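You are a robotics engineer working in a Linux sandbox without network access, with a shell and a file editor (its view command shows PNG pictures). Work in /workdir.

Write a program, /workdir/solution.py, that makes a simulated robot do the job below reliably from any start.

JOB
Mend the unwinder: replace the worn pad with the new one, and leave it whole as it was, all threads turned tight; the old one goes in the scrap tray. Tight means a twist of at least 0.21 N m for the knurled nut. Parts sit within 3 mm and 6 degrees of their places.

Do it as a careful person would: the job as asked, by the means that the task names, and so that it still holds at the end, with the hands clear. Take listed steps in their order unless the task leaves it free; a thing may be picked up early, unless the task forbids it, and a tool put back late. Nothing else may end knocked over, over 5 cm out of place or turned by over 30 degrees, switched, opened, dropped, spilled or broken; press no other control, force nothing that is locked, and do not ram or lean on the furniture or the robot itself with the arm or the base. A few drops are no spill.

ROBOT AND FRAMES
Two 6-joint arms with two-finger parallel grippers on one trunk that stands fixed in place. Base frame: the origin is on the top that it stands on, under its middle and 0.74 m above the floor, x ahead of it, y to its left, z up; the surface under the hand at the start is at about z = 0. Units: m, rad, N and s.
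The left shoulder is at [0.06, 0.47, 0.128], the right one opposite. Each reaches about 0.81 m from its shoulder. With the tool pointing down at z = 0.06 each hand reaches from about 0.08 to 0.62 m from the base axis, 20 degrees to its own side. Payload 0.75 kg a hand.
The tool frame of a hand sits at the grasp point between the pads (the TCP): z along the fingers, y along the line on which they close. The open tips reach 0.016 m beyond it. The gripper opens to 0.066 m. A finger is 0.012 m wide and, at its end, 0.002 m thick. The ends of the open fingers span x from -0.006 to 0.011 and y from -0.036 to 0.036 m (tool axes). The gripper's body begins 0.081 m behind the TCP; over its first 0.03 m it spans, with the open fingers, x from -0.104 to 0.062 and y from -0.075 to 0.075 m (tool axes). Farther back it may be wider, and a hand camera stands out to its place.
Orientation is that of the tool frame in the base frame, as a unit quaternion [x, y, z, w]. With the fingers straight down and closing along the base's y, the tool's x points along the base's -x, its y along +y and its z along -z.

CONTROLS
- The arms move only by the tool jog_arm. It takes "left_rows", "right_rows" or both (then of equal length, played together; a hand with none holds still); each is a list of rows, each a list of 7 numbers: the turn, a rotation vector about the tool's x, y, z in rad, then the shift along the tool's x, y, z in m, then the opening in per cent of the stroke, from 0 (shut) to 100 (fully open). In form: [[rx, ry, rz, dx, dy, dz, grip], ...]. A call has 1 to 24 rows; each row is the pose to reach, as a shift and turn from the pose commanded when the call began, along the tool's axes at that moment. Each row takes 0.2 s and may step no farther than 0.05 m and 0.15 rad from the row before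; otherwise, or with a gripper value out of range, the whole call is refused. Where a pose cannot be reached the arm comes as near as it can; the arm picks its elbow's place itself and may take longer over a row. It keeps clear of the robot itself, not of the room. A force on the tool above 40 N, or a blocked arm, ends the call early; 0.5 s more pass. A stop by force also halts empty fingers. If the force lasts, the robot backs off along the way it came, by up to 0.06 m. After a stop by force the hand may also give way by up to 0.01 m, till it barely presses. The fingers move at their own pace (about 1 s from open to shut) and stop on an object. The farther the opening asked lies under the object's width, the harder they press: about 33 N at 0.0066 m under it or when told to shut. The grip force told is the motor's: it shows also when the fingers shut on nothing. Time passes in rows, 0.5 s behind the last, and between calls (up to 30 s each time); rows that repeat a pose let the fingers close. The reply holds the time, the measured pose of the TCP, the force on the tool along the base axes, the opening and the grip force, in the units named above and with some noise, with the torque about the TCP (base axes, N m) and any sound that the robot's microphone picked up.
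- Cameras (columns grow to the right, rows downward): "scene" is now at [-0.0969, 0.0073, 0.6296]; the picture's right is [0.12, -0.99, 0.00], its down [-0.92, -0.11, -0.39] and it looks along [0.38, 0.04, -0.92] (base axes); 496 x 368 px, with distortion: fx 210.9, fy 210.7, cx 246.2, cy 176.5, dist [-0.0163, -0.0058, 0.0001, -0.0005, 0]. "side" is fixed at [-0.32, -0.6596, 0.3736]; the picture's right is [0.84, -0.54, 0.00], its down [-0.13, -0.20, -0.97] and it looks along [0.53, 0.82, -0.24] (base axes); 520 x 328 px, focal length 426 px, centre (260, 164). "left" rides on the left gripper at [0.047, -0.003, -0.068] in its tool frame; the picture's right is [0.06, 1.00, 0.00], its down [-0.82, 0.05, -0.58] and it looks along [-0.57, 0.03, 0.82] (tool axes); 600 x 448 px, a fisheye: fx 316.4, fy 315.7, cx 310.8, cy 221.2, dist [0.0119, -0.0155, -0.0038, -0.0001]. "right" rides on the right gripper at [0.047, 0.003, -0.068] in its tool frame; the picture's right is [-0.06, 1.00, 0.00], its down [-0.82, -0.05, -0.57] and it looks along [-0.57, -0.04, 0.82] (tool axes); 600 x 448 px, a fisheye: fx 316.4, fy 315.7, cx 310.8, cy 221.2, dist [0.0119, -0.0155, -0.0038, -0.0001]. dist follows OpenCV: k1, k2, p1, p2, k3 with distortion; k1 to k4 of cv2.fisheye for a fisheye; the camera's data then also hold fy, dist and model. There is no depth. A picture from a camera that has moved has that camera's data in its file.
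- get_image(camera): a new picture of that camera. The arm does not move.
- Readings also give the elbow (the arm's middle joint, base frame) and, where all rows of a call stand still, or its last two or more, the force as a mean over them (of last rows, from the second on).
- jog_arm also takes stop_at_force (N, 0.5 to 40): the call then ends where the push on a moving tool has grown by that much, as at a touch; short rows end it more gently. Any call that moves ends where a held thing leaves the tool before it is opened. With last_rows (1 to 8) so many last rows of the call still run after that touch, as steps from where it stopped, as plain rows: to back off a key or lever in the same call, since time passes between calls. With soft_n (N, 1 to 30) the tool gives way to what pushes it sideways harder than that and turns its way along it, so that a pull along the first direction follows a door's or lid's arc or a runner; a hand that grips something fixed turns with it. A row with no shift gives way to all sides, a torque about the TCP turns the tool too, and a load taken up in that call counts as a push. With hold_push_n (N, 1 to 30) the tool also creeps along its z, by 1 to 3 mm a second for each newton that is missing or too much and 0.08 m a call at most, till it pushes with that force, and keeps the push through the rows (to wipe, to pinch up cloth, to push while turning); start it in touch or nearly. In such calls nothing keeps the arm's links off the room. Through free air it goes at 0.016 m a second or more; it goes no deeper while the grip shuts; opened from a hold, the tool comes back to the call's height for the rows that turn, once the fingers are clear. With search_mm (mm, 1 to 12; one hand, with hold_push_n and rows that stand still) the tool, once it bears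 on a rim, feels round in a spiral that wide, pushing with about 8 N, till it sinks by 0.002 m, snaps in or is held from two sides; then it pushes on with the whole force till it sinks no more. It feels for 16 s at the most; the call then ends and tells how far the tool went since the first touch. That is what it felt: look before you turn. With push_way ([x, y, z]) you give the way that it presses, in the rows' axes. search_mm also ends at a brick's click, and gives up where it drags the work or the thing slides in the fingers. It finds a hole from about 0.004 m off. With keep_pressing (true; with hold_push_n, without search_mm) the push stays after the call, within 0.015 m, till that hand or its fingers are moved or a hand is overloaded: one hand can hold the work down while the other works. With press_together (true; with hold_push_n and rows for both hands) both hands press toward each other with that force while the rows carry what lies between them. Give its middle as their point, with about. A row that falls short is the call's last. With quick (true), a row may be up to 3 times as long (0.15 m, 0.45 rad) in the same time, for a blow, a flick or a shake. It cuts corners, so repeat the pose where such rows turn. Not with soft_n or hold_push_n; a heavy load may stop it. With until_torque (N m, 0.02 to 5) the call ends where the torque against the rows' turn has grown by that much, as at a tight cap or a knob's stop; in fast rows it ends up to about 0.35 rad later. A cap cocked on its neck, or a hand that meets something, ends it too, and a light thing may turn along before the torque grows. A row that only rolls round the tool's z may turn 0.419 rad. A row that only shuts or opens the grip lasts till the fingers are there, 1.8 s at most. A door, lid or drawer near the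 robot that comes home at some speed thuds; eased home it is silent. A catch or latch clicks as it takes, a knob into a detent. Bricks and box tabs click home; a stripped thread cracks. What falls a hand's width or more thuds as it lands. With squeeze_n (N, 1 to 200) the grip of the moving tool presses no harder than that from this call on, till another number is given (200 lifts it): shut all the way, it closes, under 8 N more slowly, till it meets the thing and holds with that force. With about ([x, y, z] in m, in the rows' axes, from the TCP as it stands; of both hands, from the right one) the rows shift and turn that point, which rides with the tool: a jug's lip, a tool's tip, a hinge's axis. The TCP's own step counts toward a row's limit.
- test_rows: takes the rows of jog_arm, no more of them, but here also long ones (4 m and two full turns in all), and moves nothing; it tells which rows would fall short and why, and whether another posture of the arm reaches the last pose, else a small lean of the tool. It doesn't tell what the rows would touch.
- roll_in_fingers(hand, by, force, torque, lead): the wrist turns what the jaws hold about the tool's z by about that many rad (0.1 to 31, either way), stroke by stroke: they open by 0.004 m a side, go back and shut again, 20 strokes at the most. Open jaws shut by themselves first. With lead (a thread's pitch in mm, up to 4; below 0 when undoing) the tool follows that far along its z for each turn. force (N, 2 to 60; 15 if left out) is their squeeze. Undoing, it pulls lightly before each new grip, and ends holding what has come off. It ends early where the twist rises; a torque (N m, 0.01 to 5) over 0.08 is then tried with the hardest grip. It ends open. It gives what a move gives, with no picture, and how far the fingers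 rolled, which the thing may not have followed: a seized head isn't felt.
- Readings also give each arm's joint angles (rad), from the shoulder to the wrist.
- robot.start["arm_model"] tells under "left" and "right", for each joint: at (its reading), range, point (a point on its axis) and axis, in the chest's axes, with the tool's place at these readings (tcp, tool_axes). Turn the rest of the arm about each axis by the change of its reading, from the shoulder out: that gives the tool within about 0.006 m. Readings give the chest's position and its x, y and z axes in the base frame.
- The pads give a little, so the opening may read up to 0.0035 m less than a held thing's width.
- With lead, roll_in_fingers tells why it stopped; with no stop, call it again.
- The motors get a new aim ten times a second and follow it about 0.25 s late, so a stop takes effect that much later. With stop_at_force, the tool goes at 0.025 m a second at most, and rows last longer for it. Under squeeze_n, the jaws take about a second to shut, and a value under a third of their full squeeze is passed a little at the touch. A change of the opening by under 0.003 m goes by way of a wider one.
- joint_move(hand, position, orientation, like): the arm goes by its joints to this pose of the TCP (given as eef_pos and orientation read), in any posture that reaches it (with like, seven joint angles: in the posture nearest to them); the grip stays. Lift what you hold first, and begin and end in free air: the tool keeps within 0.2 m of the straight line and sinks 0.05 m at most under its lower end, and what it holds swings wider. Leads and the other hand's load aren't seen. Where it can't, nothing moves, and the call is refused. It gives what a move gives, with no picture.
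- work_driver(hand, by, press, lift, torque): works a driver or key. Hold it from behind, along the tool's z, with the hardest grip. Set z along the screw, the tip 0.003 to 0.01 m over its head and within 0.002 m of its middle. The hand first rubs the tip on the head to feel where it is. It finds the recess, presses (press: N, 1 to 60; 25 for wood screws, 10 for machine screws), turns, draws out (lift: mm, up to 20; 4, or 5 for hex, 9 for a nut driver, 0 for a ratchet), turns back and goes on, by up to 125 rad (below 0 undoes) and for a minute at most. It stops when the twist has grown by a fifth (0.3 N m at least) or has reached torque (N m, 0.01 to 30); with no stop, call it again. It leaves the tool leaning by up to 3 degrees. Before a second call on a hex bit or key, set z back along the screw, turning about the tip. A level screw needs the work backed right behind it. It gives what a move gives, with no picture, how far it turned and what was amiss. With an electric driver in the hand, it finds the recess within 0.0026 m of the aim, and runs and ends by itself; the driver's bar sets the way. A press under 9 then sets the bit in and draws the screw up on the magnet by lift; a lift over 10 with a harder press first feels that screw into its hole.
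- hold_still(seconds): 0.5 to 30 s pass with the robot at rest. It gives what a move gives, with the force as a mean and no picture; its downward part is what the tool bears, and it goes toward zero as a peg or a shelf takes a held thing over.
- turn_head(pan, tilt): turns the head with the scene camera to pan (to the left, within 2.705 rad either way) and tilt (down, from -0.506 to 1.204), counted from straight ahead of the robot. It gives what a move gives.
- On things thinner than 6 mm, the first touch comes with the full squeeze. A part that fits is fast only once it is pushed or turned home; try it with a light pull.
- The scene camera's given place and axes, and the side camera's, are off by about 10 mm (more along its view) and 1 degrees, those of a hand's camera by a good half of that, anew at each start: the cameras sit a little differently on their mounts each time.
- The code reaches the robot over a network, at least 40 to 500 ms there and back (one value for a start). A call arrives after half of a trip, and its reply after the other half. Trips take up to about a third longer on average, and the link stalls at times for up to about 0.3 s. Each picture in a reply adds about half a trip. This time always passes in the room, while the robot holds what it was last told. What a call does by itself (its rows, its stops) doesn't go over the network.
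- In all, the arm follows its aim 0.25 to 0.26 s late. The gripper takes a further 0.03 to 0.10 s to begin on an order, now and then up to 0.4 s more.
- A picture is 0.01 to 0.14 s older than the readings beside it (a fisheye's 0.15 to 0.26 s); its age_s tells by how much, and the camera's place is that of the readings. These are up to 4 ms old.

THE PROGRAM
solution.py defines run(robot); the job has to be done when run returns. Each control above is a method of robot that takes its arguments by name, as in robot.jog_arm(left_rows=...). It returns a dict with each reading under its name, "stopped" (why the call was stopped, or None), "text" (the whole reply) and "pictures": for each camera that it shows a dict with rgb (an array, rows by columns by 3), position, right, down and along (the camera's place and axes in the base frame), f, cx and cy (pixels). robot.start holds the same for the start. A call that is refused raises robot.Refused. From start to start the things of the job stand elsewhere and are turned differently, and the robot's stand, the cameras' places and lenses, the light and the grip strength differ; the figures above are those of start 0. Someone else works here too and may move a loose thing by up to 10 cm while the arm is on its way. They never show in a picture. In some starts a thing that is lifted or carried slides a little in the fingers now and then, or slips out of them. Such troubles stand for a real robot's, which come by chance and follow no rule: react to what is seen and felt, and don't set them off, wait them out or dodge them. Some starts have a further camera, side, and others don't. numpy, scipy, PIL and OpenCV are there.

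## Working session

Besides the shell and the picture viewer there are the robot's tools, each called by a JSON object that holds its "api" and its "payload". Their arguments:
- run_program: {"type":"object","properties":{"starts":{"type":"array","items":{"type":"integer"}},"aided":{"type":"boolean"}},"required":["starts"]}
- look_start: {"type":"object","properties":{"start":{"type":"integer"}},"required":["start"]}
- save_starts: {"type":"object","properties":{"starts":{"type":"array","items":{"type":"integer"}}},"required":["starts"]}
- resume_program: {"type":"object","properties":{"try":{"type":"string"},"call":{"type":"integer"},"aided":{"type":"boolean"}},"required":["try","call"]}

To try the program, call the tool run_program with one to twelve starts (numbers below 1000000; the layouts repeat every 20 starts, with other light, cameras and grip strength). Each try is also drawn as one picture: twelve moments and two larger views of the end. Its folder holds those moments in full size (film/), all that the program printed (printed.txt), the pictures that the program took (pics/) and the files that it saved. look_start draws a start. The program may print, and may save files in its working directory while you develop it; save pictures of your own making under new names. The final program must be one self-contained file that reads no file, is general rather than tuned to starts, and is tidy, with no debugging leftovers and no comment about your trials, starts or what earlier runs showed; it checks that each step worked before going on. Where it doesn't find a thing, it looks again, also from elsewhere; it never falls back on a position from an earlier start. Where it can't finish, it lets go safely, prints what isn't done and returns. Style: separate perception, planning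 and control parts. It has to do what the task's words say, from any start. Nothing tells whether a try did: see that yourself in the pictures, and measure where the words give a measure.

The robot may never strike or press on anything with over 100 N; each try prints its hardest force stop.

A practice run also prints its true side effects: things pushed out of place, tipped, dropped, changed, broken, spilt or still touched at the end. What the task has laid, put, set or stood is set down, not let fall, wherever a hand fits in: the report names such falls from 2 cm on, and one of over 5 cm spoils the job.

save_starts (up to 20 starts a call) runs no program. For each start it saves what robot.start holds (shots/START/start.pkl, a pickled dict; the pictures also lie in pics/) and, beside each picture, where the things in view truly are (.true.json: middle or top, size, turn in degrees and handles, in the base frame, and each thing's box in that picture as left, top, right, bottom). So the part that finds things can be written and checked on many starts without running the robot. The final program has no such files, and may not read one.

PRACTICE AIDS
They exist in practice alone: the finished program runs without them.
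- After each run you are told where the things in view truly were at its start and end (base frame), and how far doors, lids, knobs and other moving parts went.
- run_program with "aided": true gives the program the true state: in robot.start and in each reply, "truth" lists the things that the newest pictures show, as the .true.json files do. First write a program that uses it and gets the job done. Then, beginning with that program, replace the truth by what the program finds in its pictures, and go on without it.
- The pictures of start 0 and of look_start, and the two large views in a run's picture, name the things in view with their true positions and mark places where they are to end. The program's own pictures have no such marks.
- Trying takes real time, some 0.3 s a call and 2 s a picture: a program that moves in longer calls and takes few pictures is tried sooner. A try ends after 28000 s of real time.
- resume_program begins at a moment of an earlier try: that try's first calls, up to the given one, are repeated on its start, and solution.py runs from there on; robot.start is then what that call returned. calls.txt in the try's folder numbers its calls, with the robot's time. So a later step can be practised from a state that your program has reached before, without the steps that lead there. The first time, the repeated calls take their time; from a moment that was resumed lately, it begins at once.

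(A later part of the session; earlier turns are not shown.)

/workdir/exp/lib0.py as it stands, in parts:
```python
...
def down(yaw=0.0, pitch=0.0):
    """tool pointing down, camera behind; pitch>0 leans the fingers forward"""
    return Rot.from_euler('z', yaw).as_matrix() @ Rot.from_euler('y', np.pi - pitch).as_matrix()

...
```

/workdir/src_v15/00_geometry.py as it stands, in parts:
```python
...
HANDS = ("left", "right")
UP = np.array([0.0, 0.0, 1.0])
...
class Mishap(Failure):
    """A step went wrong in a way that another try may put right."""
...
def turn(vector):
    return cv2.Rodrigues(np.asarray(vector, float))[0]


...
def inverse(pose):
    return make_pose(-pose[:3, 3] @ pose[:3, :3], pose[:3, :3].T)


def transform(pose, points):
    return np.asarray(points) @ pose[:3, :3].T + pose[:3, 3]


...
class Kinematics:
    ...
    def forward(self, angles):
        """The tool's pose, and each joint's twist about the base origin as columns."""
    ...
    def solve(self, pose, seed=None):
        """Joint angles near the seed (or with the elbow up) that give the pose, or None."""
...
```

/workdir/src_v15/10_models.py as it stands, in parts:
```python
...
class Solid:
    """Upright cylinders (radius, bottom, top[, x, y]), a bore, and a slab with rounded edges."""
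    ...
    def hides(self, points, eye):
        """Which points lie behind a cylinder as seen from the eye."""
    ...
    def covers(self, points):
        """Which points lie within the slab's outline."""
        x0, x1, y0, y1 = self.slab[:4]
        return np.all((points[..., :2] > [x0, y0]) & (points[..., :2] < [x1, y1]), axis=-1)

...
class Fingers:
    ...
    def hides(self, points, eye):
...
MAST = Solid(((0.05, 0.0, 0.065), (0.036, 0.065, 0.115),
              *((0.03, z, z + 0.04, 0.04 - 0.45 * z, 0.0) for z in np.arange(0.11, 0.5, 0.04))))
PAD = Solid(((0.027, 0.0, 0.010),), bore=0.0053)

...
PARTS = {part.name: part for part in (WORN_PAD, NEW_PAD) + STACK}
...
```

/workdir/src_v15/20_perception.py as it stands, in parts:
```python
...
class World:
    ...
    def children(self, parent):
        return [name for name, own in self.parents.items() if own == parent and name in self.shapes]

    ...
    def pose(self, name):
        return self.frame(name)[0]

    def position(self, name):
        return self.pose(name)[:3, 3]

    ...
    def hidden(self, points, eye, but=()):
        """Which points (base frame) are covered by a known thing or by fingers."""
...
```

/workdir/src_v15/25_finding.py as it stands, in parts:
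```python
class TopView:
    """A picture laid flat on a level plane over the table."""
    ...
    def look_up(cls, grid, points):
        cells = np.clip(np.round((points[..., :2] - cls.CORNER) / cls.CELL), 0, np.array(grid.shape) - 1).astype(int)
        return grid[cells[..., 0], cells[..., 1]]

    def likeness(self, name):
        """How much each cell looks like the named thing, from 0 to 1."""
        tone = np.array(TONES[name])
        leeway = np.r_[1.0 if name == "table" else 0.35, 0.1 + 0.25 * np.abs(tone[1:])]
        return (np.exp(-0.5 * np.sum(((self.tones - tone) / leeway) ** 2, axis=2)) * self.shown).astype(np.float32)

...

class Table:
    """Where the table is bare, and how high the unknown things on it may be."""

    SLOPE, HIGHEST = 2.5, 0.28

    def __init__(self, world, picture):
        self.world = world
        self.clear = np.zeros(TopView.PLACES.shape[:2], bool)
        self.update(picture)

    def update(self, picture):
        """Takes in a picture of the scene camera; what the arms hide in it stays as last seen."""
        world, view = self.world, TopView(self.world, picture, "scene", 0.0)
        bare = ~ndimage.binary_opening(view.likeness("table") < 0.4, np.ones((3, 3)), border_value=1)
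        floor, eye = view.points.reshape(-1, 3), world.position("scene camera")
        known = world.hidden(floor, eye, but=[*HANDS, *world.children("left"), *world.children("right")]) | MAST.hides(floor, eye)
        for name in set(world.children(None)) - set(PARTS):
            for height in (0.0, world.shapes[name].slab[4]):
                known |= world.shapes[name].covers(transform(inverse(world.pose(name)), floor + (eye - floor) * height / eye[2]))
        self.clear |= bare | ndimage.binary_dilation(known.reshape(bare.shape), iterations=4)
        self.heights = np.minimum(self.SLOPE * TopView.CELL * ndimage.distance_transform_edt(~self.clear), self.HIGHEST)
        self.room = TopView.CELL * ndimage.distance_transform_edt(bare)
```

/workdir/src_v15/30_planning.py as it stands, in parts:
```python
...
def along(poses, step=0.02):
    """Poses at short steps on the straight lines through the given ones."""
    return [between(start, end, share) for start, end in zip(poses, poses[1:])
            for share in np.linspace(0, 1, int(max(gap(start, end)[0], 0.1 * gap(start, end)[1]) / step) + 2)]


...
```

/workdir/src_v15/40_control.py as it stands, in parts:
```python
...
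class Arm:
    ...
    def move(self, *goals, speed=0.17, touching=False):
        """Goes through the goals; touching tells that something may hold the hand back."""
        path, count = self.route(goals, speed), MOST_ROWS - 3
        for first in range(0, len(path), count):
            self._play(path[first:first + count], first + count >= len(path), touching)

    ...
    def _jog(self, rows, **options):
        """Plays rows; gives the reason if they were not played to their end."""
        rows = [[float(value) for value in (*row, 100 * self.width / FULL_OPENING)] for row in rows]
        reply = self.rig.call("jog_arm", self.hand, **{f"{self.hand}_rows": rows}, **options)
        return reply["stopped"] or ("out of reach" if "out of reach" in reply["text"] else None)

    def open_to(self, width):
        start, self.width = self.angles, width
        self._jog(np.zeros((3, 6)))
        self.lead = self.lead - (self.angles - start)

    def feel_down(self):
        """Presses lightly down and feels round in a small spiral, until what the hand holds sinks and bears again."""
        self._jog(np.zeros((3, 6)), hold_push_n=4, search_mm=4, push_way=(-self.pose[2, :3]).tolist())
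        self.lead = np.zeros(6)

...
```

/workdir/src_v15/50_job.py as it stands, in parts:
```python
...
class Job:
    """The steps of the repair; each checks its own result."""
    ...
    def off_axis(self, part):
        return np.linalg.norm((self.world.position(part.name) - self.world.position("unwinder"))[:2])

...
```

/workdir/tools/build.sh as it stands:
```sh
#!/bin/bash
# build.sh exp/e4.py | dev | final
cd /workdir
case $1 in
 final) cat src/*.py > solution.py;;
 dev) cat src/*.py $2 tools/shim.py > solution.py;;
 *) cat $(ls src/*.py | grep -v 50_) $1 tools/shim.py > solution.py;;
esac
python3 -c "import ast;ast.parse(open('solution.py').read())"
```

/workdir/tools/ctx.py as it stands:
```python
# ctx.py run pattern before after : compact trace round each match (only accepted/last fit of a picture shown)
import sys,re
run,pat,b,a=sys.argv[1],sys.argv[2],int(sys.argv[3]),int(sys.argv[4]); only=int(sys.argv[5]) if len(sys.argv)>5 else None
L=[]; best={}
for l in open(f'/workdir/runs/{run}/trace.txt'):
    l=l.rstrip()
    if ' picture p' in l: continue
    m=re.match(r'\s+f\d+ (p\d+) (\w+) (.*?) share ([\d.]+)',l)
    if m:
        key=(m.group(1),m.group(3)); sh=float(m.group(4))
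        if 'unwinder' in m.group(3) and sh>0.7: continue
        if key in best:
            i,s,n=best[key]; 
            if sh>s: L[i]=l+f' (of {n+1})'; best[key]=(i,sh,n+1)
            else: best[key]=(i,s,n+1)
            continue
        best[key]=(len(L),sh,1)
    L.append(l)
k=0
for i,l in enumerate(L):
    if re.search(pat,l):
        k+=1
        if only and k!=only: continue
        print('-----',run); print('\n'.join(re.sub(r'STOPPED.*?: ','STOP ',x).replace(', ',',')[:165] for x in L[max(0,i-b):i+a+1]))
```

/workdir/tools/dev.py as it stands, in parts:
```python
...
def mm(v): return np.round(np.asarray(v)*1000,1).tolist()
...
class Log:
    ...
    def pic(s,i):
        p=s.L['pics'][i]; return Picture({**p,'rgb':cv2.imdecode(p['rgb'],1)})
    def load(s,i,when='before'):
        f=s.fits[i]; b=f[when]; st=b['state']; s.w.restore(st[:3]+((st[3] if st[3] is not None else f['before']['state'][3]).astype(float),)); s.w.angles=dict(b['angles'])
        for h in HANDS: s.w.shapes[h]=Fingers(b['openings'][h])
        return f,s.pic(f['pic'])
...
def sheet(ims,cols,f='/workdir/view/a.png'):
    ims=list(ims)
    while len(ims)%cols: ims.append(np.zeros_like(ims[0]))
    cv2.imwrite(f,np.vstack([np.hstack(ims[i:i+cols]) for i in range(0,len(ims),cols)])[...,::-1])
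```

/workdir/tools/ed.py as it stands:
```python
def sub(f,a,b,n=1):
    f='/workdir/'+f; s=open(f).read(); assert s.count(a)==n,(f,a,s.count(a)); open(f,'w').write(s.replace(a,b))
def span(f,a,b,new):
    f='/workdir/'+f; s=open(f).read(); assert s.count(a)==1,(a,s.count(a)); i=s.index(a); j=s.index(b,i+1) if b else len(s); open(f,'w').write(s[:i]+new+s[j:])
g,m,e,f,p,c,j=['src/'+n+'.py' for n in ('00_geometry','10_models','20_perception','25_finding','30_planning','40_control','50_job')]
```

```bash
cd /workdir; python3 tools/ctx.py 018_start5 '^#326' 12 6 1 | cut -c1-150; grep -n "^#32[3-7] " runs/018_start5/trace.txt | cut -c1-140;  python3 tools/ctx.py 018_start16 '^#450' 9 8 1 | cut -c1-170; python3 tools/ctx.py 018_start11 '^#437' 6 8 1 | cut -c1-170
```

```text
634:#323 picture p102 right
638:#324 t=540.8  left 3 at [244.7, 40.0, 159.9] yaw -67.0 lean 2.7 open 66.1 F [3.5, -7.9, 1.7] Mz 0.05
639:#325 t=546.8  left 23 at [409.1, 508.1, 114.8] yaw 6.9 lean 2.0 open 66.1 F [1.8, 1.2, -1.3] Mz 0.0
640:#326 picture p103 left
642:#327 t=549.4  left 7 at [412.0, 505.0, 70.8] yaw 5.6 lean 0.1 open 66.1 F [-0.8, -1.0, -1.5] Mz 0.06
----- 018_start16
== pass_ledge nut
#442 t=742.6  left 4 at [349.9,44.5,155.5] yaw -55.8 lean 0.7 open 29.5 F [6.1,-8.2,1.4] Mz -0.04
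    f543 p155 left nut share 0.85 moved 0.3 0.1 mid [349.3,45.6,142.9] tilt [0.4,0.2] true ([342.0,52.0,144.0],1,45.0)
    f545 p156 right nut share 0.74 moved 0.9 0.0 mid [349.1,45.8,143.7] tilt [0.4,0.2] true ([342.0,52.0,144.0],1,45.0)
#445 t=744.6  left 4 at [348.7,44.6,153.5] yaw -55.9 lean 0.8 open 29.5 F [0.0,0.9,-1.8] Mz 0.0
#446 t=746.0  left 4 at [349.5,43.5,152.9] yaw -55.9 lean 1.0 open 29.5 F [3.8,-6.4,0.8] Mz -0.04
#447 t=747.7  left 6 at [348.2,45.1,148.4] yaw -56.0 lean 1.1 open 29.5 F [-3.7,5.4,-2.0] Mz -0.01
    f547 p157 left nut share 0.83 moved 0.4 0.1 mid [348.2,46.2,137.1] tilt [-0.7,0.2] true ([340.0,52.0,138.0],1,44.0)
    f549 p158 right nut share 0.57 moved 0.8 0.1 mid [348.0,46.4,137.8] tilt [-0.7,0.2] true ([340.0,52.0,138.0],1,44.0)
#450 t=765.9  left 3 hold_push_n=4 search_mm=4 push_way=[0.021013362463600666,-0.004930589939305582,0.9997670368044871] at [349.1,42.7,144.7] yaw -56.9 lean 1.8 open
    f551 p159 left nut share 0.85 moved 0.1 0.3 mid [348.0,44.1,132.1] tilt [-0.6,0.4] true ([340.0,50.0,133.0],0,46.0)
    f553 p160 right nut share 0.73 moved 0.6 0.1 mid [347.9,44.3,132.6] tilt [-0.7,0.3] true ([340.0,50.0,133.0],0,46.0)
== start_thread left
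#453 t=768.1  left 5 at [348.3,42.6,143.5] yaw -56.8 lean 1.5 open 29.5 F [-9.5,14.0,8.6] Mz -0.31
#454 t=772.5  left 15 until_torque=0.2 at [346.4,44.8,141.9] yaw 151.3 lean 0.9 open 29.4 F [-5.7,6.0,14.4] Mz 0.12
#455 t=774.2  left 6 at [346.8,44.9,142.0] yaw 150.9 lean 0.5 open 29.4 F [-4.5,5.1,8.6] Mz 0.05
#456 t=775.6  left 4 at [346.7,45.0,142.0] yaw 150.9 lean 0.8 open 29.4 F [-3.9,4.4,11.8] Mz -0.01
    f555 p161 left nut share 0.82 moved 0.6 0.3 mid [346.9,44.7,131.1] tilt [-0.6,1.6] true ([340.0,50.0,132.0],0,-105.0)
----- 018_start11
#431 t=912.6  left 4 at [140.8,49.9,151.6] yaw -79.1 lean 1.0 open 29.2 F [-0.3,-1.1,-1.1] Mz 0.0
#432 t=914.4  left 4 at [140.9,48.5,151.7] yaw -79.4 lean 1.4 open 29.2 F [1.8,-3.6,0.6] Mz -0.08
#433 t=916.2  left 4 at [140.0,48.8,151.1] yaw -79.1 lean 1.4 open 29.2 F [0.5,-4.5,-0.4] Mz 0.02
#434 t=918.4  left 6 at [141.7,49.6,148.0] yaw -79.0 lean 1.3 open 29.2 F [0.5,-1.7,6.3] Mz -0.1
    f469 p152 left nut share 0.81 moved 1.2 9.7 mid [141.2,49.5,137.9] tilt [0.2,-1.3] true ([141.0,50.0,138.0],1,53.0) (of 4)
    f478 p153 right nut share 0.78 moved 0.2 0.2 mid [141.3,49.1,137.4] tilt [-0.1,0.4] true ([141.0,50.0,137.0],1,53.0)
#437 t=941.5  left 3 hold_push_n=4 search_mm=4 push_way=[0.02382966781404396,-0.007429310487750288,0.9996884276000945] at [139.1,48.4,142.5] yaw -80.2 lean 1.8 open 
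    f483 p154 left nut share 0.77 moved 1.7 9.1 mid [139.6,48.8,132.6] tilt [0.8,-1.5] true ([140.0,50.0,133.0],0,54.0) (of 4)
    f492 p155 right nut share 0.75 moved 0.5 0.2 mid [139.7,48.6,132.5] tilt [0.7,0.0] true ([140.0,50.0,133.0],0,54.0)
== start_thread left
#440 t=947.5  left 5 at [140.1,48.7,142.7] yaw -79.5 lean 2.5 open 29.2 F [-4.1,9.0,10.6] Mz 0.06
#441 t=951.5  left 15 until_torque=0.2 at [139.9,48.9,141.3] yaw 122.3 lean 2.1 open 29.2 F [-4.7,8.1,10.5] Mz 0.14
#442 t=953.7  left 6 at [139.9,49.0,140.9] yaw 122.2 lean 1.7 open 29.2 F [-3.4,6.7,0.1] Mz 0.04
#443 t=955.5  left 4 at [139.9,48.9,140.6] yaw 122.1 lean 1.9 open 29.2 F [-4.7,5.5,13.6] Mz 0.14
    f495 p156 left nut share 0.80 moved 2.3 1.9 mid [139.3,49.1,131.8] tilt [-0.9,1.2] true ([140.0,50.0,132.0],0,-104.0) (of 2)
```

```bash
cd /workdir; cat > /tmp/v.py <<'E'
import sys; sys.path.insert(0,'/workdir/tools')
from dev import *
L=Log('018_start5'); w=L.w
sc=[i for i,f in enumerate(L.fits) if f['camera']=='scene']; f,pic=L.load(sc[-3] if 0 else sc[0],'after')
for i,f in enumerate(L.fits):
    if f['pic']==9 or f['pic']==8: last=i
L.load(last,'after'); scenes=[i for i,p in enumerate(L.L['pics']) if p['camera']=='scene']; print(scenes)
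tb=Table(w,L.pic(scenes[0]))
for s in scenes[1:-1]: tb.update(L.pic(s))
print([t for t in L.L['pics'][scenes[0]]['truth'] if 'leaf' in t['name']])
h=cv2.applyColorMap((tb.heights/0.28*255).astype(np.uint8),cv2.COLORMAP_JET)[...,::-1].copy()
def px(p): c=(np.array(p[:2])-TopView.CORNER)/TopView.CELL; return int(c[1]),int(c[0])
cv2.line(h,px([.2447,.04]),px([.409,.508]),(255,255,255),1); cv2.circle(h,px([.469,.193]),3,(0,0,0),-1)
h=cv2.resize(h[::-1,::-1],(496,368)); sheet([L.pic(scenes[0]).rgb,h],2)
E
python3 /tmp/v.py
```

```text
[4, 9, 22, 30, 38, 46, 54, 62, 168]
[{'name': 'unwinder leaflet', 'centre': [0.469, 0.193, 0.133], 'size': [0.42, 0.193, 0.265], 'yaw': -72.0, 'tilt': 0, 'foot_top_z': [0.0, 0.265]}]
```

View /workdir/view/a.png

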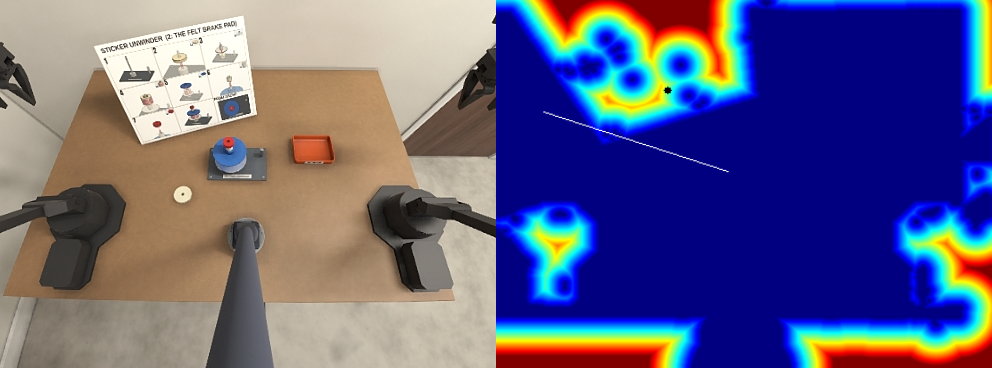

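```bash
cd /workdir; cat > tools/kp.py <<'E'
import sys; sys.path.insert(0,'/workdir/tools')
from dev import *
for run in sys.argv[1:]:
    L=Log(run); K=L.rig.kinematics; prev=dict(L.L['start']); X=[];Y=[]
    def tau(r,h):
        q=np.array(r[f'{h}_joint angles'])[K[h].joints]; P,T=K[h].forward(q); J=np.vstack([T[:3],T[3:]+np.cross(T[:3].T,P[:3,3]).T])
        return q,P,J,-J.T@np.r_[r[f'{h}_moment'],r[f'{h}_wrist_force']]
    ps=None
    for c,h,a,r in L.L['calls']:
        if c=='jog_arm' and h=='left' and len(a)==1 and not r['stopped'] and not ps:
            row=np.array(a[h+'_rows'][-1][:6])
            if np.abs(row[:3]).max()<0.04 and np.abs(row[3:]).max()<0.012:
                q0,P,J,t0=tau(prev,h); q1,_,_,t1=tau(r,h); d=np.linalg.solve(J,np.r_[P[:3,:3]@row[:3],P[:3,:3]@row[3:]])
                X.append(d-(q1-q0)); Y.append(t1-t0)
        prev=r; ps=r['stopped']
    X=np.array(X);Y=np.array(Y); kp=(X*Y).sum(0)/(X*X).sum(0)
    print(run,len(X),'kp',kp.round(1),'rms x',(X.std(0)*1000).round(1),'resid mrad',((X-Y/kp).std(0)*1000).round(1))
E
python3 tools/kp.py 018_start{5,16,11,4} 015_start20 013_start{7,10,12}
```

```text
018_start5 206 kp [ 35.9 259.6 265.    0.7  41.5   2.5] rms x [1.4 2.2 3.6 6.8 4.8 7.9] resid mrad [  9.7   4.4   5.9 231.1  19.8  31.2]
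018_start16 204 kp [ 51.8 194.5  88.7  13.8 124.6   4.5] rms x [1.2 3.  3.8 3.9 4.6 4.2] resid mrad [ 6.8  6.1 21.3 11.5  8.4 18. ]
018_start11 183 kp [ 36.6 282.9 159.5   9.6  70.8   7.2] rms x [1.5 2.6 3.5 3.4 4.9 4.8] resid mrad [ 8.8  2.8  7.8 17.3  7.7 12.1]
018_start4 197 kp [-19.5 232.   74.5   3.9 125.1   7. ] rms x [1.5 3.3 4.7 3.8 5.2 4.3] resid mrad [21.9  5.9 30.4 43.4  9.6 11.1]
015_start20 217 kp [ 23.7 285.2 258.5  19.1  52.9   7.2] rms x [1.8 2.7 3.5 3.1 5.  3.6] resid mrad [13.8  3.3  5.3  8.2 12.6 11.9]
013_start7 226 kp [ 35.8 167.7 173.1  10.   64.1   4.7] rms x [1.8 2.6 4.5 4.4 6.1 5.3] resid mrad [10.3  7.3 10.5 17.7 15.6 18. ]
013_start10 184 kp [ 49.4 198.9 259.1   8.2  40.1   8.4] rms x [2.  2.6 4.3 3.2 4.4 4.8] resid mrad [ 6.7  5.9  5.9 20.6 21.5  9.8]
013_start12 208 kp [ 22.5 225.9 247.8   3.4  58.    2.7] rms x [1.7 2.  3.8 6.8 4.3 6.8] resid mrad [16.1  4.9  6.  50.3 15.1 33.1]
```

```bash
cd /workdir; python3 - <<'E'
import sys; sys.path.insert(0,'/workdir/tools')
from ed import *
sub(f,"""        floor, eye = view.points""","""        patches = ndimage.label(ndimage.binary_opening(bare, iterations=2))[0]
        bare = (patches > 0) & (np.bincount(patches.ravel())[patches] > 0.02 / TopView.CELL ** 2)  # not small look-alikes
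        floor, eye = view.points""")
E
cat > tools/leaf.py <<'E'
import sys,json; sys.path.insert(0,'/workdir/tools')
from dev import *
ims=[]
def check(w,tb,t,tag):
    R=turn(np.radians(t['yaw'])*UP); c=np.array(t['centre']); 
    if (R[:,1]@c)<0: R=R@turn(np.pi*UP)
    u,v=np.meshgrid(np.linspace(-.21,.21,43),np.linspace(-.5,.5,30)); P=c+np.dstack([u,v*.193,v*.265])@R.T; P=P.reshape(-1,3)
    h=TopView.look_up(tb.heights,P); d=P[:,2]-h; k=d.argmax(); print(tag,'under by',mm(d[k]),'at',mm(P[k]),end=' | ')
    im=cv2.applyColorMap((tb.heights/0.28*255).astype(np.uint8),cv2.COLORMAP_JET)[...,::-1].copy()
    for p,dd in zip(P,d):
        cc=((p[:2]-TopView.CORNER)/TopView.CELL).astype(int)
        if cc[0]<340 and 0<=cc[1]<420: im[cc[0],cc[1]]=(255,255,255) if dd>0.01 else (0,0,0)
    ims.append(cv2.resize(im[::-1,::-1],(280,227),interpolation=cv2.INTER_AREA))
for run in sorted(glob.glob('/workdir/runs/01[2358]*')):
    run=run.split('/')[-1]; L=Log(run); w=L.w; scenes=[i for i,p in enumerate(L.L['pics']) if p['camera']=='scene']
    ts=[t for p in L.L['pics'][:12] for t in p['truth'] or [] if 'leaf' in t['name']]
    lay_=int(run.split('start')[1])%20
    if not ts or lay_ in globals().setdefault('seen',set()): continue
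    seen.add(lay_); last=max(i for i,f in enumerate(L.fits) if f['pic']<=scenes[1]); L.load(last,'after')
    tb=Table(w,L.pic(scenes[0])); tb.update(L.pic(scenes[1])); check(w,tb,ts[0],run[9:])
sheet(ims,5)
E
python3 tools/leaf.py
cat > solution.py <<'E'
import numpy as np
def show(r,tag):
    t={x['name']:x for x in r.get('truth',[])}
    print(tag,r['t'],np.round(np.array(r['left_eef_pos'])*1000,1),np.round(r['left_orientation'],3),r['left_wrist_force'],r['left_moment'],r['stopped'])
def run(robot):
    show(robot.start,'start')
    g=100*0.0216/0.066
    for i in range(2):
        r=robot.jog_arm(left_rows=[[0,0,0,0,0,0,g]]*5,soft_n=1); show(r,'soft')
    r=robot.jog_arm(left_rows=[[0,0,0,0,0,0,65]]*3); show(r,'open')
    r=robot.jog_arm(left_rows=[[0,0,0,0,0,0,65]]*3); show(r,'still')
E
```

```text
14 under by 258.0 at [436.6, -6.2, 265.5] | 18 under by 145.5 at [620.5, -144.1, 265.5] | 21 under by 238.5 at [450.7, -114.6, 265.5] | 26 under by 265.5 at [700.6, -104.2, 265.5] | 3 under by 166.9 at [511.1, -162.2, 265.5] | 4 under by 228.0 at [717.6, -91.2, 265.5] | 10 under by 198.4 at [623.2, -6.3, 265.5] | 11 under by 244.3 at [516.0, -43.9, 265.5] | 12 under by 166.9 at [562.6, 275.2, 265.5] | 13 under by 258.0 at [531.9, -77.5, 265.5] | 16 under by 228.0 at [597.6, -93.2, 265.5] | 17 under by 196.4 at [496.6, 199.6, 265.5] | 19 under by 172.7 at [548.0, -207.9, 265.5] | 20 under by 180.0 at [484.6, 233.2, 265.5] | 35 under by 265.5 at [663.6, -60.6, 265.5] | 5 under by 151.0 at [495.9, 422.5, 265.5] | 7 under by 265.5 at [435.9, -57.8, 265.5] | 8 under by 149.1 at [442.6, 211.2, 265.5] | 
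```

View /workdir/view/a.png

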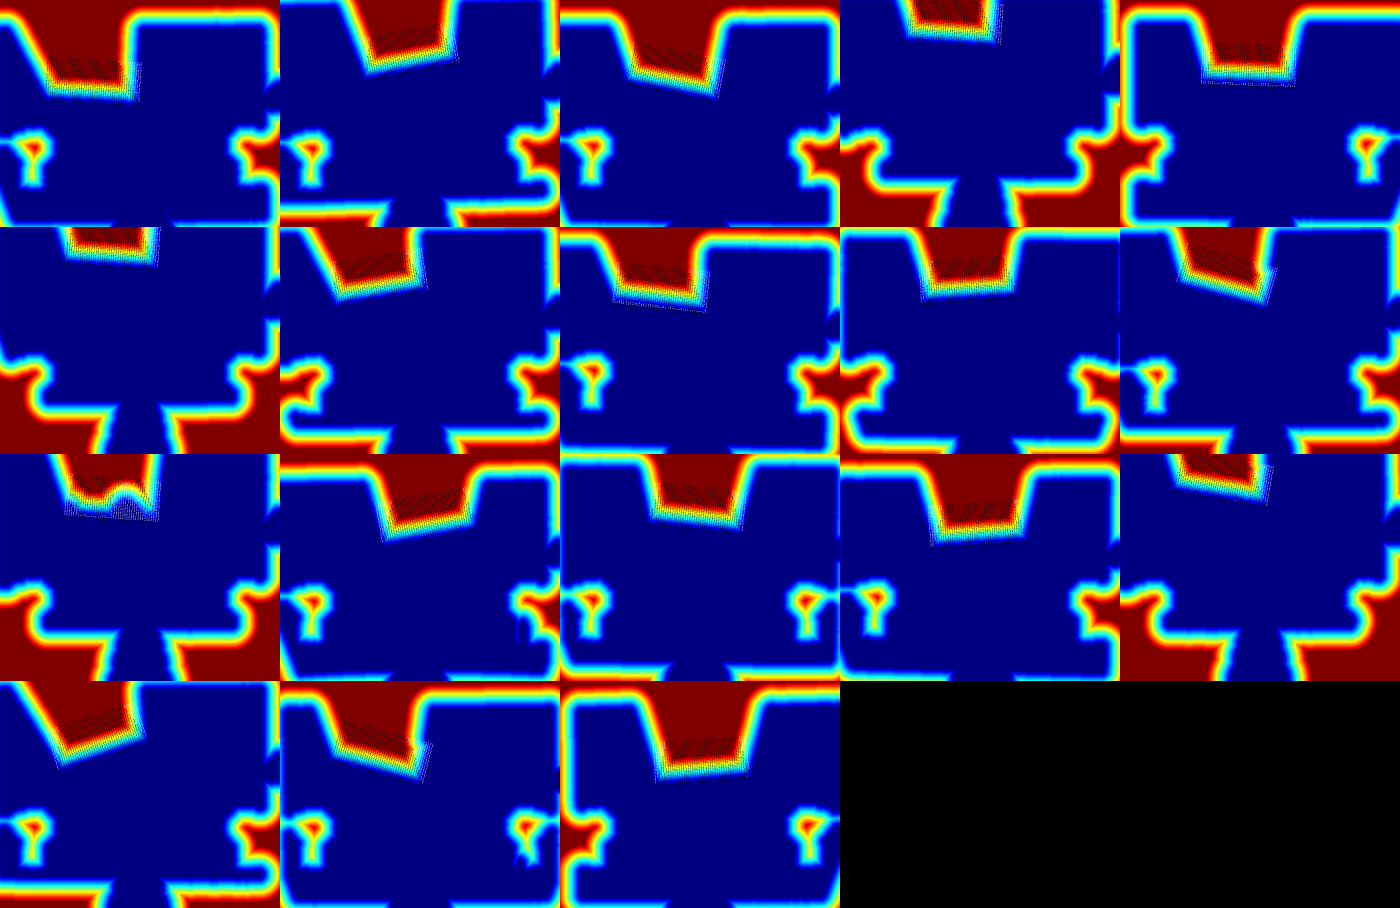

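{"api": "resume_program", "payload": {"try": "018_start16", "call": 450, "aided": true}}

```text
start 16: the program ran to its end; ended at 772 s after 4 calls; force stops 0; side effects: none; picture: runs/019_start16/film.png
truly, at the start (base frame, m): new pad middle [0.175, 0.139, 0.005], turned -52.0 degrees; spool platter middle [0.34, 0.05, 0.055], turned -90.0 degrees; sticker roll middle [0.34, 0.05, 0.06], turned -90.0 degrees; top flange middle [0.34, 0.05, 0.089], turned -90.0 degrees; spacer sleeve middle [0.34, 0.05, 0.108], turned -90.0 degrees; knurled nut middle [0.34, 0.05, 0.125], turned -90.0 degrees; pad tray top [0.39, -0.22, 0.004], turned -90.0 degrees; unwinder leaflet middle [0.516, 0.123, 0.133], turned -94.0 degrees; scrap tray middle [0.39, -0.22, 0.013], turned -90.0 degrees
truly, at the end (base frame, m): new pad middle [0.34, 0.05, 0.031], turned -62.0 degrees; spool platter middle [0.34, 0.051, 0.055], turned -96.0 degrees; sticker roll middle [0.34, 0.05, 0.06], turned -92.0 degrees; top flange middle [0.34, 0.051, 0.09], turned -91.0 degrees; spacer sleeve middle [0.34, 0.051, 0.108], turned -91.0 degrees; knurled nut middle [0.34, 0.05, 0.133], turned 46.0 degrees; worn pad middle [0.392, -0.219, 0.009], turned -152.0 degrees; pad tray top [0.39, -0.22, 0.004], turned -90.0 degrees; unwinder leaflet middle [0.516, 0.123, 0.133], turned -94.0 degrees; scrap tray middle [0.39, -0.22, 0.013], turned -90.0 degrees
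start 765.9 [349.8  58.9 142.9] [ 0.48   0.877  0.027 -0.007] [-0.2, 1.6, 14.0] [0.06, 0.3, -0.43] None
soft 767.5 [349.8  58.8 142.9] [ 0.48   0.877  0.028 -0.007] [-2.1, 4.0, 12.6] [0.04, 0.27, -0.46] None
soft 769.1 [349.8  58.8 142.9] [ 0.479  0.877  0.027 -0.007] [-1.9, 4.5, 13.2] [0.03, 0.24, -0.37] None
open 770.4 [351.5  56.4 132.1] [ 0.477  0.878  0.028 -0.006] [2.0, -3.0, 4.1] [0.12, 0.02, -0.08] None
still 771.6 [351.5  56.6 131.8] [ 0.477  0.878  0.028 -0.006] [2.2, -3.4, 2.7] [0.07, 0.02, -0.07] None
```

```bash
cd /workdir; cat > solution.py <<'E'
import numpy as np
def show(r,tag):
    print(tag,r['t'],np.round(np.array(r['left_eef_pos'])*1000,1),np.round(r['left_orientation'],3),r['left_wrist_force'],r['left_moment'],r['stopped'])
def run(robot):
    show(robot.start,'start')
    g=100*0.0216/0.066
    r=robot.jog_arm(left_rows=[[0,0,0,0,0,z,g] for z in (0.001,0.002,0.003,0.003)],stop_at_force=0.5); show(r,'touch')
    r=robot.jog_arm(left_rows=[[0,0,0,0,0,0,g]]*3); show(r,'still')
    r=robot.jog_arm(left_rows=[[0,0,0,0,0,0,65]]*3); show(r,'open')
    r=robot.jog_arm(left_rows=[[0,0,0,0,0,0,65]]*3); show(r,'still')
E
```

```text
(no output)
```

{"api": "resume_program", "payload": {"try": "018_start16", "call": 450, "aided": true}}

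```text
start 16: the program ran to its end; ended at 770 s after 4 calls; force stops 0; side effects: none; picture: runs/020_start16/film.png
truly, at the start (base frame, m): new pad middle [0.175, 0.139, 0.005], turned -52.0 degrees; spool platter middle [0.34, 0.05, 0.055], turned -90.0 degrees; sticker roll middle [0.34, 0.05, 0.06], turned -90.0 degrees; top flange middle [0.34, 0.05, 0.089], turned -90.0 degrees; spacer sleeve middle [0.34, 0.05, 0.108], turned -90.0 degrees; knurled nut middle [0.34, 0.05, 0.125], turned -90.0 degrees; pad tray top [0.39, -0.22, 0.004], turned -90.0 degrees; unwinder leaflet middle [0.516, 0.123, 0.133], turned -94.0 degrees; scrap tray middle [0.39, -0.22, 0.013], turned -90.0 degrees
truly, at the end (base frame, m): spool platter middle [0.34, 0.051, 0.055], turned -96.0 degrees; sticker roll middle [0.34, 0.05, 0.06], turned -92.0 degrees; top flange middle [0.34, 0.051, 0.09], turned -91.0 degrees; spacer sleeve middle [0.34, 0.051, 0.108], turned -91.0 degrees; knurled nut middle [0.34, 0.05, 0.133], turned 46.0 degrees; worn pad middle [0.392, -0.219, 0.009], turned -152.0 degrees; unwinder leaflet middle [0.516, 0.123, 0.133], turned -94.0 degrees; scrap tray middle [0.39, -0.22, 0.013], turned -90.0 degrees
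start 765.9 [349.8  58.9 142.9] [ 0.48   0.877  0.027 -0.007] [-0.2, 1.6, 14.0] [0.06, 0.3, -0.43] None
touch 766.6 [349.9  58.6 142.9] [ 0.48   0.877  0.028 -0.009] [-7.1, 10.8, -5.9] [-0.21, -0.17, -0.19] stopped in row 1 (left hand): the force on the tool changed by as much as was asked; the commanded pose now lies on the row's line, as far along as the tool got
still 767.8 [350.   58.5 143. ] [ 0.48   0.877  0.03  -0.013] [-8.0, 13.4, -4.2] [-0.29, 0.09, -0.28] None
open 769.1 [350.   58.3 142.9] [ 0.479  0.877  0.03  -0.013] [-5.5, 9.0, -2.6] [0.09, 0.06, -0.13] None
still 770.3 [350.1  58.2 143. ] [ 0.479  0.877  0.03  -0.013] [-5.5, 8.2, -2.8] [0.07, 0.06, -0.09] None
```

```bash
cd /workdir; python3 - <<'E'
import sys; sys.path.insert(0,'/workdir/tools')
from ed import *
sub(c,"""        self._jog(np.zeros((3, 6)), hold_push_n=4, search_mm=4, push_way=(-self.pose[2, :3]).tolist())
""","""        down = -self.pose[2, :3]
        if not self._jog(np.zeros((3, 6)), hold_push_n=4, search_mm=4, push_way=down.tolist()):
            self._jog(np.outer([0.001, 0.002, 0.002], np.r_[0, 0, 0, down]), stop_at_force=0.5)  # a stop takes the push off
""")
sub(m,"PAD = Solid(((0.027","LEAFLET = (0.42, 0.193, 0.265)  # width, depth and height of the leaning board\nPAD = Solid(((0.027")
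span(f,"class Table:",None,'''def leaflet_heights(covered):
    """How high the leaning leaflet is over each cell, with a margin; its foot is a straight front of its width."""
    width, depth, height = LEAFLET

    def local(offsets, yaw):
        behind, aside = np.moveaxis(offsets @ turn(yaw * UP)[:2, :2], -1, 0)
        return behind, np.abs(aside) - width / 2

    def match(yaw):
        behind, beyond = local(TopView.CELL * np.moveaxis(np.mgrid[-90:91, -90:91], 0, -1), yaw)
        near = (np.abs(behind) < 0.02) & (beyond < 0.04)
        foot, front, ends = (near & zone for zone in ((behind > 0) & (beyond < 0), behind < 0, (behind > 0) & (beyond > 0)))
        score = cv2.filter2D(covered, -1, foot / foot.sum() - 0.8 * front / front.sum() - 0.2 * ends / ends.sum())
        return score.max(), score.argmax(), yaw

    score, cell, yaw = max(map(match, np.arange(-1.0, 1.0, 0.03)))
    behind, beyond = local(TopView.PLACES - TopView.PLACES.reshape(-1, 2)[cell], yaw)
    return height * np.clip((behind + 0.02) / depth, 0, 1.05) * ((beyond < 0.035) & (behind < depth + 0.035) & (score > 0.5))


class Table:
    """Where the table is bare, and how high the other things on it may be."""

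    SLOPE, HIGHEST = 2.5, 0.28

    def __init__(self, world, picture):
        self.world = world
        bare, known = self._read(picture)
        self.leaflet = leaflet_heights(np.where(known, 0.5, ~bare))
        self.clear = np.zeros(bare.shape, bool)
        self.update(picture)

    def _read(self, picture):
        """Which cells show bare table in a picture of the scene camera, and which are hidden by known things."""
        world, view = self.world, TopView(self.world, picture, "scene", 0.0)
        bare = ~ndimage.binary_opening(view.likeness("table") < 0.4, np.ones((3, 3)), border_value=1)
        patches = ndimage.label(ndimage.binary_opening(bare, iterations=2))[0]
        bare = (patches > 0) & (np.bincount(patches.ravel())[patches] > 0.02 / TopView.CELL ** 2)  # not small look-alikes
        floor, eye = view.points.reshape(-1, 3), world.position("scene camera")
        known = world.hidden(floor, eye, but=[*HANDS, *world.children("left"), *world.children("right")]) | MAST.hides(floor, eye)
        for name in set(world.children(None)) - set(PARTS):
            for height in (0.0, world.shapes[name].slab[4]):
                known |= world.shapes[name].covers(transform(inverse(world.pose(name)), floor + (eye - floor) * height / eye[2]))
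        return bare, ndimage.binary_dilation(known.reshape(bare.shape), iterations=4)

    def update(self, picture):
        """Takes in a picture of the scene camera; what the arms hide in it stays as last seen."""
        bare, known = self._read(picture)
        self.clear |= bare | known
        unknown = np.minimum(self.SLOPE * TopView.CELL * ndimage.distance_transform_edt(~self.clear), self.HIGHEST)
        self.heights = np.maximum(unknown, self.leaflet)
        self.room = TopView.CELL * ndimage.distance_transform_edt(bare)
''')
E
python3 tools/leaf.py; export OMP_NUM_THREADS=1 OPENBLAS_NUM_THREADS=1; (python3 tools/fake.py 0 2 3 4 5 6 7 8 9 10 > /tmp/a.txt &  python3 tools/fake.py 1 11 12 13 14 15 16 17 18 19 > /tmp/b.txt; wait); echo; cat /tmp/a.txt /tmp/b.txt
```

```text
14 under by -12.8 at [465.9, 412.8, 265.5] | 18 under by -8.9 at [607.4, -146.4, 247.2] | 21 under by -12.8 at [530.8, 297.7, 265.5] | 26 under by -12.8 at [729.9, 314.8, 265.5] | 3 under by -4.6 at [379.4, 262.6, 64.5] | 4 under by 14.3 at [746.9, 327.8, 265.5] | 10 under by -12.8 at [557.5, 408.5, 265.5] | 11 under by 1.7 at [553.3, 374.5, 256.4] | 12 under by -12.3 at [436.5, 266.4, 91.9] | 13 under by -12.8 at [647.6, 326.3, 265.5] | 16 under by -7.7 at [487.5, 335.5, 73.6] | 17 under by -12.8 at [496.6, 199.6, 265.5] | 19 under by -12.8 at [591.9, 209.8, 265.5] | 20 under by -12.8 at [484.6, 233.2, 265.5] | 35 under by 7.1 at [736.5, 353.1, 265.5] | 5 under by -12.8 at [495.9, 422.5, 265.5] | 7 under by -12.8 at [469.5, 67.7, 265.5] | 8 under by -12.8 at [442.6, 211.2, 265.5] | 
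0 l[ 5 21] l[28 35] l[38 35] l[30 45] l[43 49] T[0.0, 0.0]0/5.5/72.1 r[ 19 -21]14 l-57 l0 l0 * l0 l0 l0 3.3
2 l[35 15] l[32 22] l[24 28] l[11 23] l[37 33] T[0.0, 0.0]0/5.5/80.6 r[ 30 -22] l-28 l0 l0 l0 l0 l0 1.9
3 r[ 11 -23] r[ 24 -22] r[ 36 -31] r[  5 -17] r[ 34 -45] T[8.0, -8.0]-34/0.6/9.2 r[ 22 -34] l-11 r0 r0 r0 r0 r0 2.1
4 l[40 20] l[20 11] l[29 20] l[17 19] l[38 31] T[0.0, 0.0]0/5.5/79.8 r[ 39 -22] l-17 l0 l0 l0 l0 l0 * 3.6
5 l[26 21] l[24 28] l[30 49] l[23 37] l[ 0 17] T[0.0, 0.0]0/5.5/81.0 r[ 29 -22] l-11 l0 l0 l0 l0 l0 2.0
6 l[38 20] l[31 22] l[23 28] l[37 28] l[44 38] T[0.0, 0.0]0/5.5/81.9 r[ 38 -22] l-11 l0 l0 l0 l0 l0 2.3
7 l[20 25] l[13 26] l[ 4 20] l[25 32] l[30 47] T[0.0, 0.0]0/5.5/16.5 r[ 20 -27] l-11 l0 l0 l0 l0 l0 2.2
8 r[ 11 -22] r[  5 -17] r[ 35 -34] r[ 30 -46] r[ 48 -39] T[8.0, -8.0]-34/0.6/15.2 r[ 22 -33] l-11 r0 * r0 r0 r0 r0 3.7
9 l[30 21] l[26 27] l[30 37] l[13  9] l[44 40] T[0.0, 0.0]0/5.5/81.9 r[ 29 -21] l-34 l0 l0 l0 l0 l0 2.5
10 l[25 21] l[24 28] l[30 47] l[32 16] l[43 52] T[0.0, 0.0]0/5.5/81.0 r[ 28 -22] l-40 l0 * l0 l0 l0 l0 3.6
1 l[24 32] l[31 40] l[ 1 17] l[40 43] l[30 51] T[0.0, 0.0]0/5.5/46.8 r[ 20 -24] l-51 l0 l0 l0 l0 l0 3.1
11 l[26 15] l[24 22] l[28 32] l[ 1 17] l[30 46] T[0.0, 0.0]0/5.5/64.2 r[ 20 -22] l-63 l0 l0 l0 l0 l0 2.1
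12 l[30 10] l[10 14] l[29 32] l[ 6 21] l[42 38] T[0.0, 0.0]0/5.5/14.2 r[ 24 -29] l-11 l0 l0 l0 l0 l0 2.0
13 l[30 19] l[17 20] l[24 28] l[35 34] l[30 46] T[0.0, 0.0]0/5.5/81.1 r[ 29 -23] l-11 l0 l0 l0 l0 l0 2.4
14 l[17 28] l[-4 17] l[29 55] l[-1 26] l[-13  21] T[0.0, 0.0]0/5.5/58.3 r[ 18 -22]14 l-11 l0 * l0 l0 l0 l0 2.9
15 l[16  8] * l[40 21] l[13 19] l[34 28] l[43 35] T[0.0, 0.0]0/5.5/82.7 r[ 37 -22] l-11 l0 l0 l0 l0 l0 2.7
16 l[34 21] l[28 25] l[34 33] l[20 28] l[ 8 23] T[0.0, 0.0]0/5.5/84.1 r[ 40 -22] l-17 l0 l0 l0 l0 l0 2.2
17 l[24 28] l[31 31] l[42 31] l[29 39] l[ 1 17] T[0.0, 0.0]0/5.5/58.4 r[ 18 -22]14 l-11 l0 l0 * l0 l0 l0 3.4
18 l[25 22] l[18 22] l[26 33] l[10 20] l[40 39] T[0.0, 0.0]0/5.5/80.5 r[ 30 -21] l40 l0 l0 l0 l0 l0 1.9
19 l[31 19] l[26 25] l[11 25] l[34 29] l[30 41] T[0.0, 0.0]0/5.5/36.4 r[ 25 -26] l-11 l0 l0 l0 l0 l0 2.0
```

View /workdir/view/a.png

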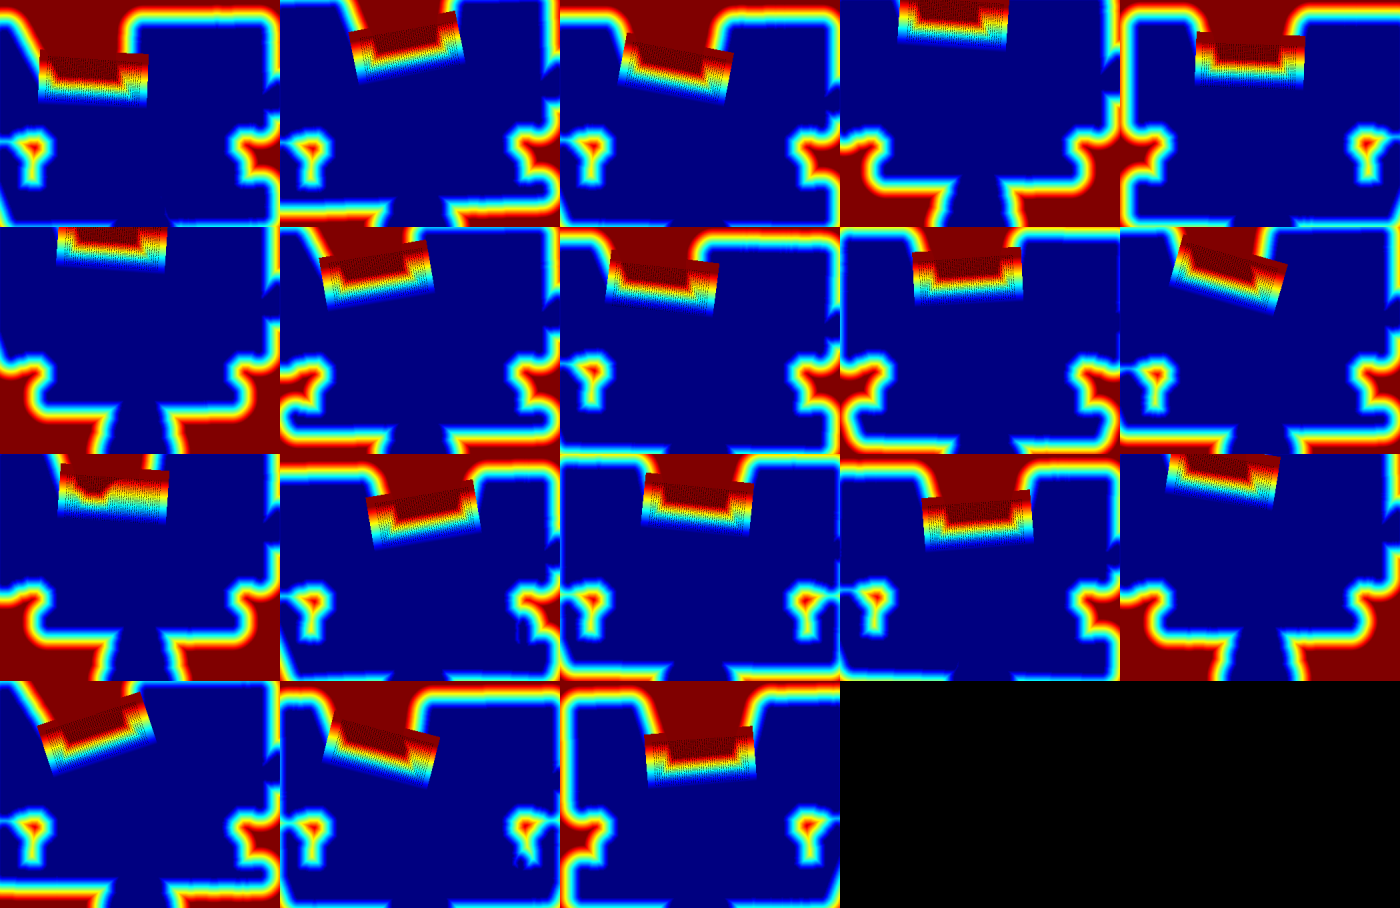

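```bash
cd /workdir; rm -rf src_v16; cp -r src src_v16; cat > exp/sab.py <<'E'


# ---- practice only: drop parts on the way
_travel = Job.travel
_dropped = set()
def _sab_travel(self, hand, goal):
    held = self.world.children(hand)
    rng = np.random.default_rng(int(abs(self.rig.robot.start['left_eef_pos'][0]) * 1e4) + 7 * len(_dropped))
    if held:
        part = PARTS[held[0]]; leaving = self.off_axis(part) < 0.02; key = (part.name, leaving)
        route = self.plan.route(hand, goal)
        if key not in _dropped and route and SAB(part, leaving):
            _dropped.add(key)
            poses = along([self.arms[hand].pose, *route], 0.005); S = self.world.position('unwinder')
            off = np.array([np.linalg.norm((p[:3, 3] - S)[:2]) for p in poses]); want = rng.uniform(*RANGE)
            k = int(np.argmin(np.abs(off - want))); arm = self.arms[hand]
            arm.move(*poses[:k:8][1:], poses[k]); w = arm.width
            arm.open_to(min(part.width + 0.012, 0.066)); arm.open_to(w)
            print('DROP', part.name, leaving, round(off[k], 3), round(poses[k][2, 3], 3))
            raise Mishap('dropped on purpose')
    _travel(self, hand, goal)
Job.travel = _sab_travel
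RANGE = (0.02, 0.14)
def SAB(part, leaving): return leaving
E
tools/build.sh dev exp/sab.py
```

```text
(no output)
```

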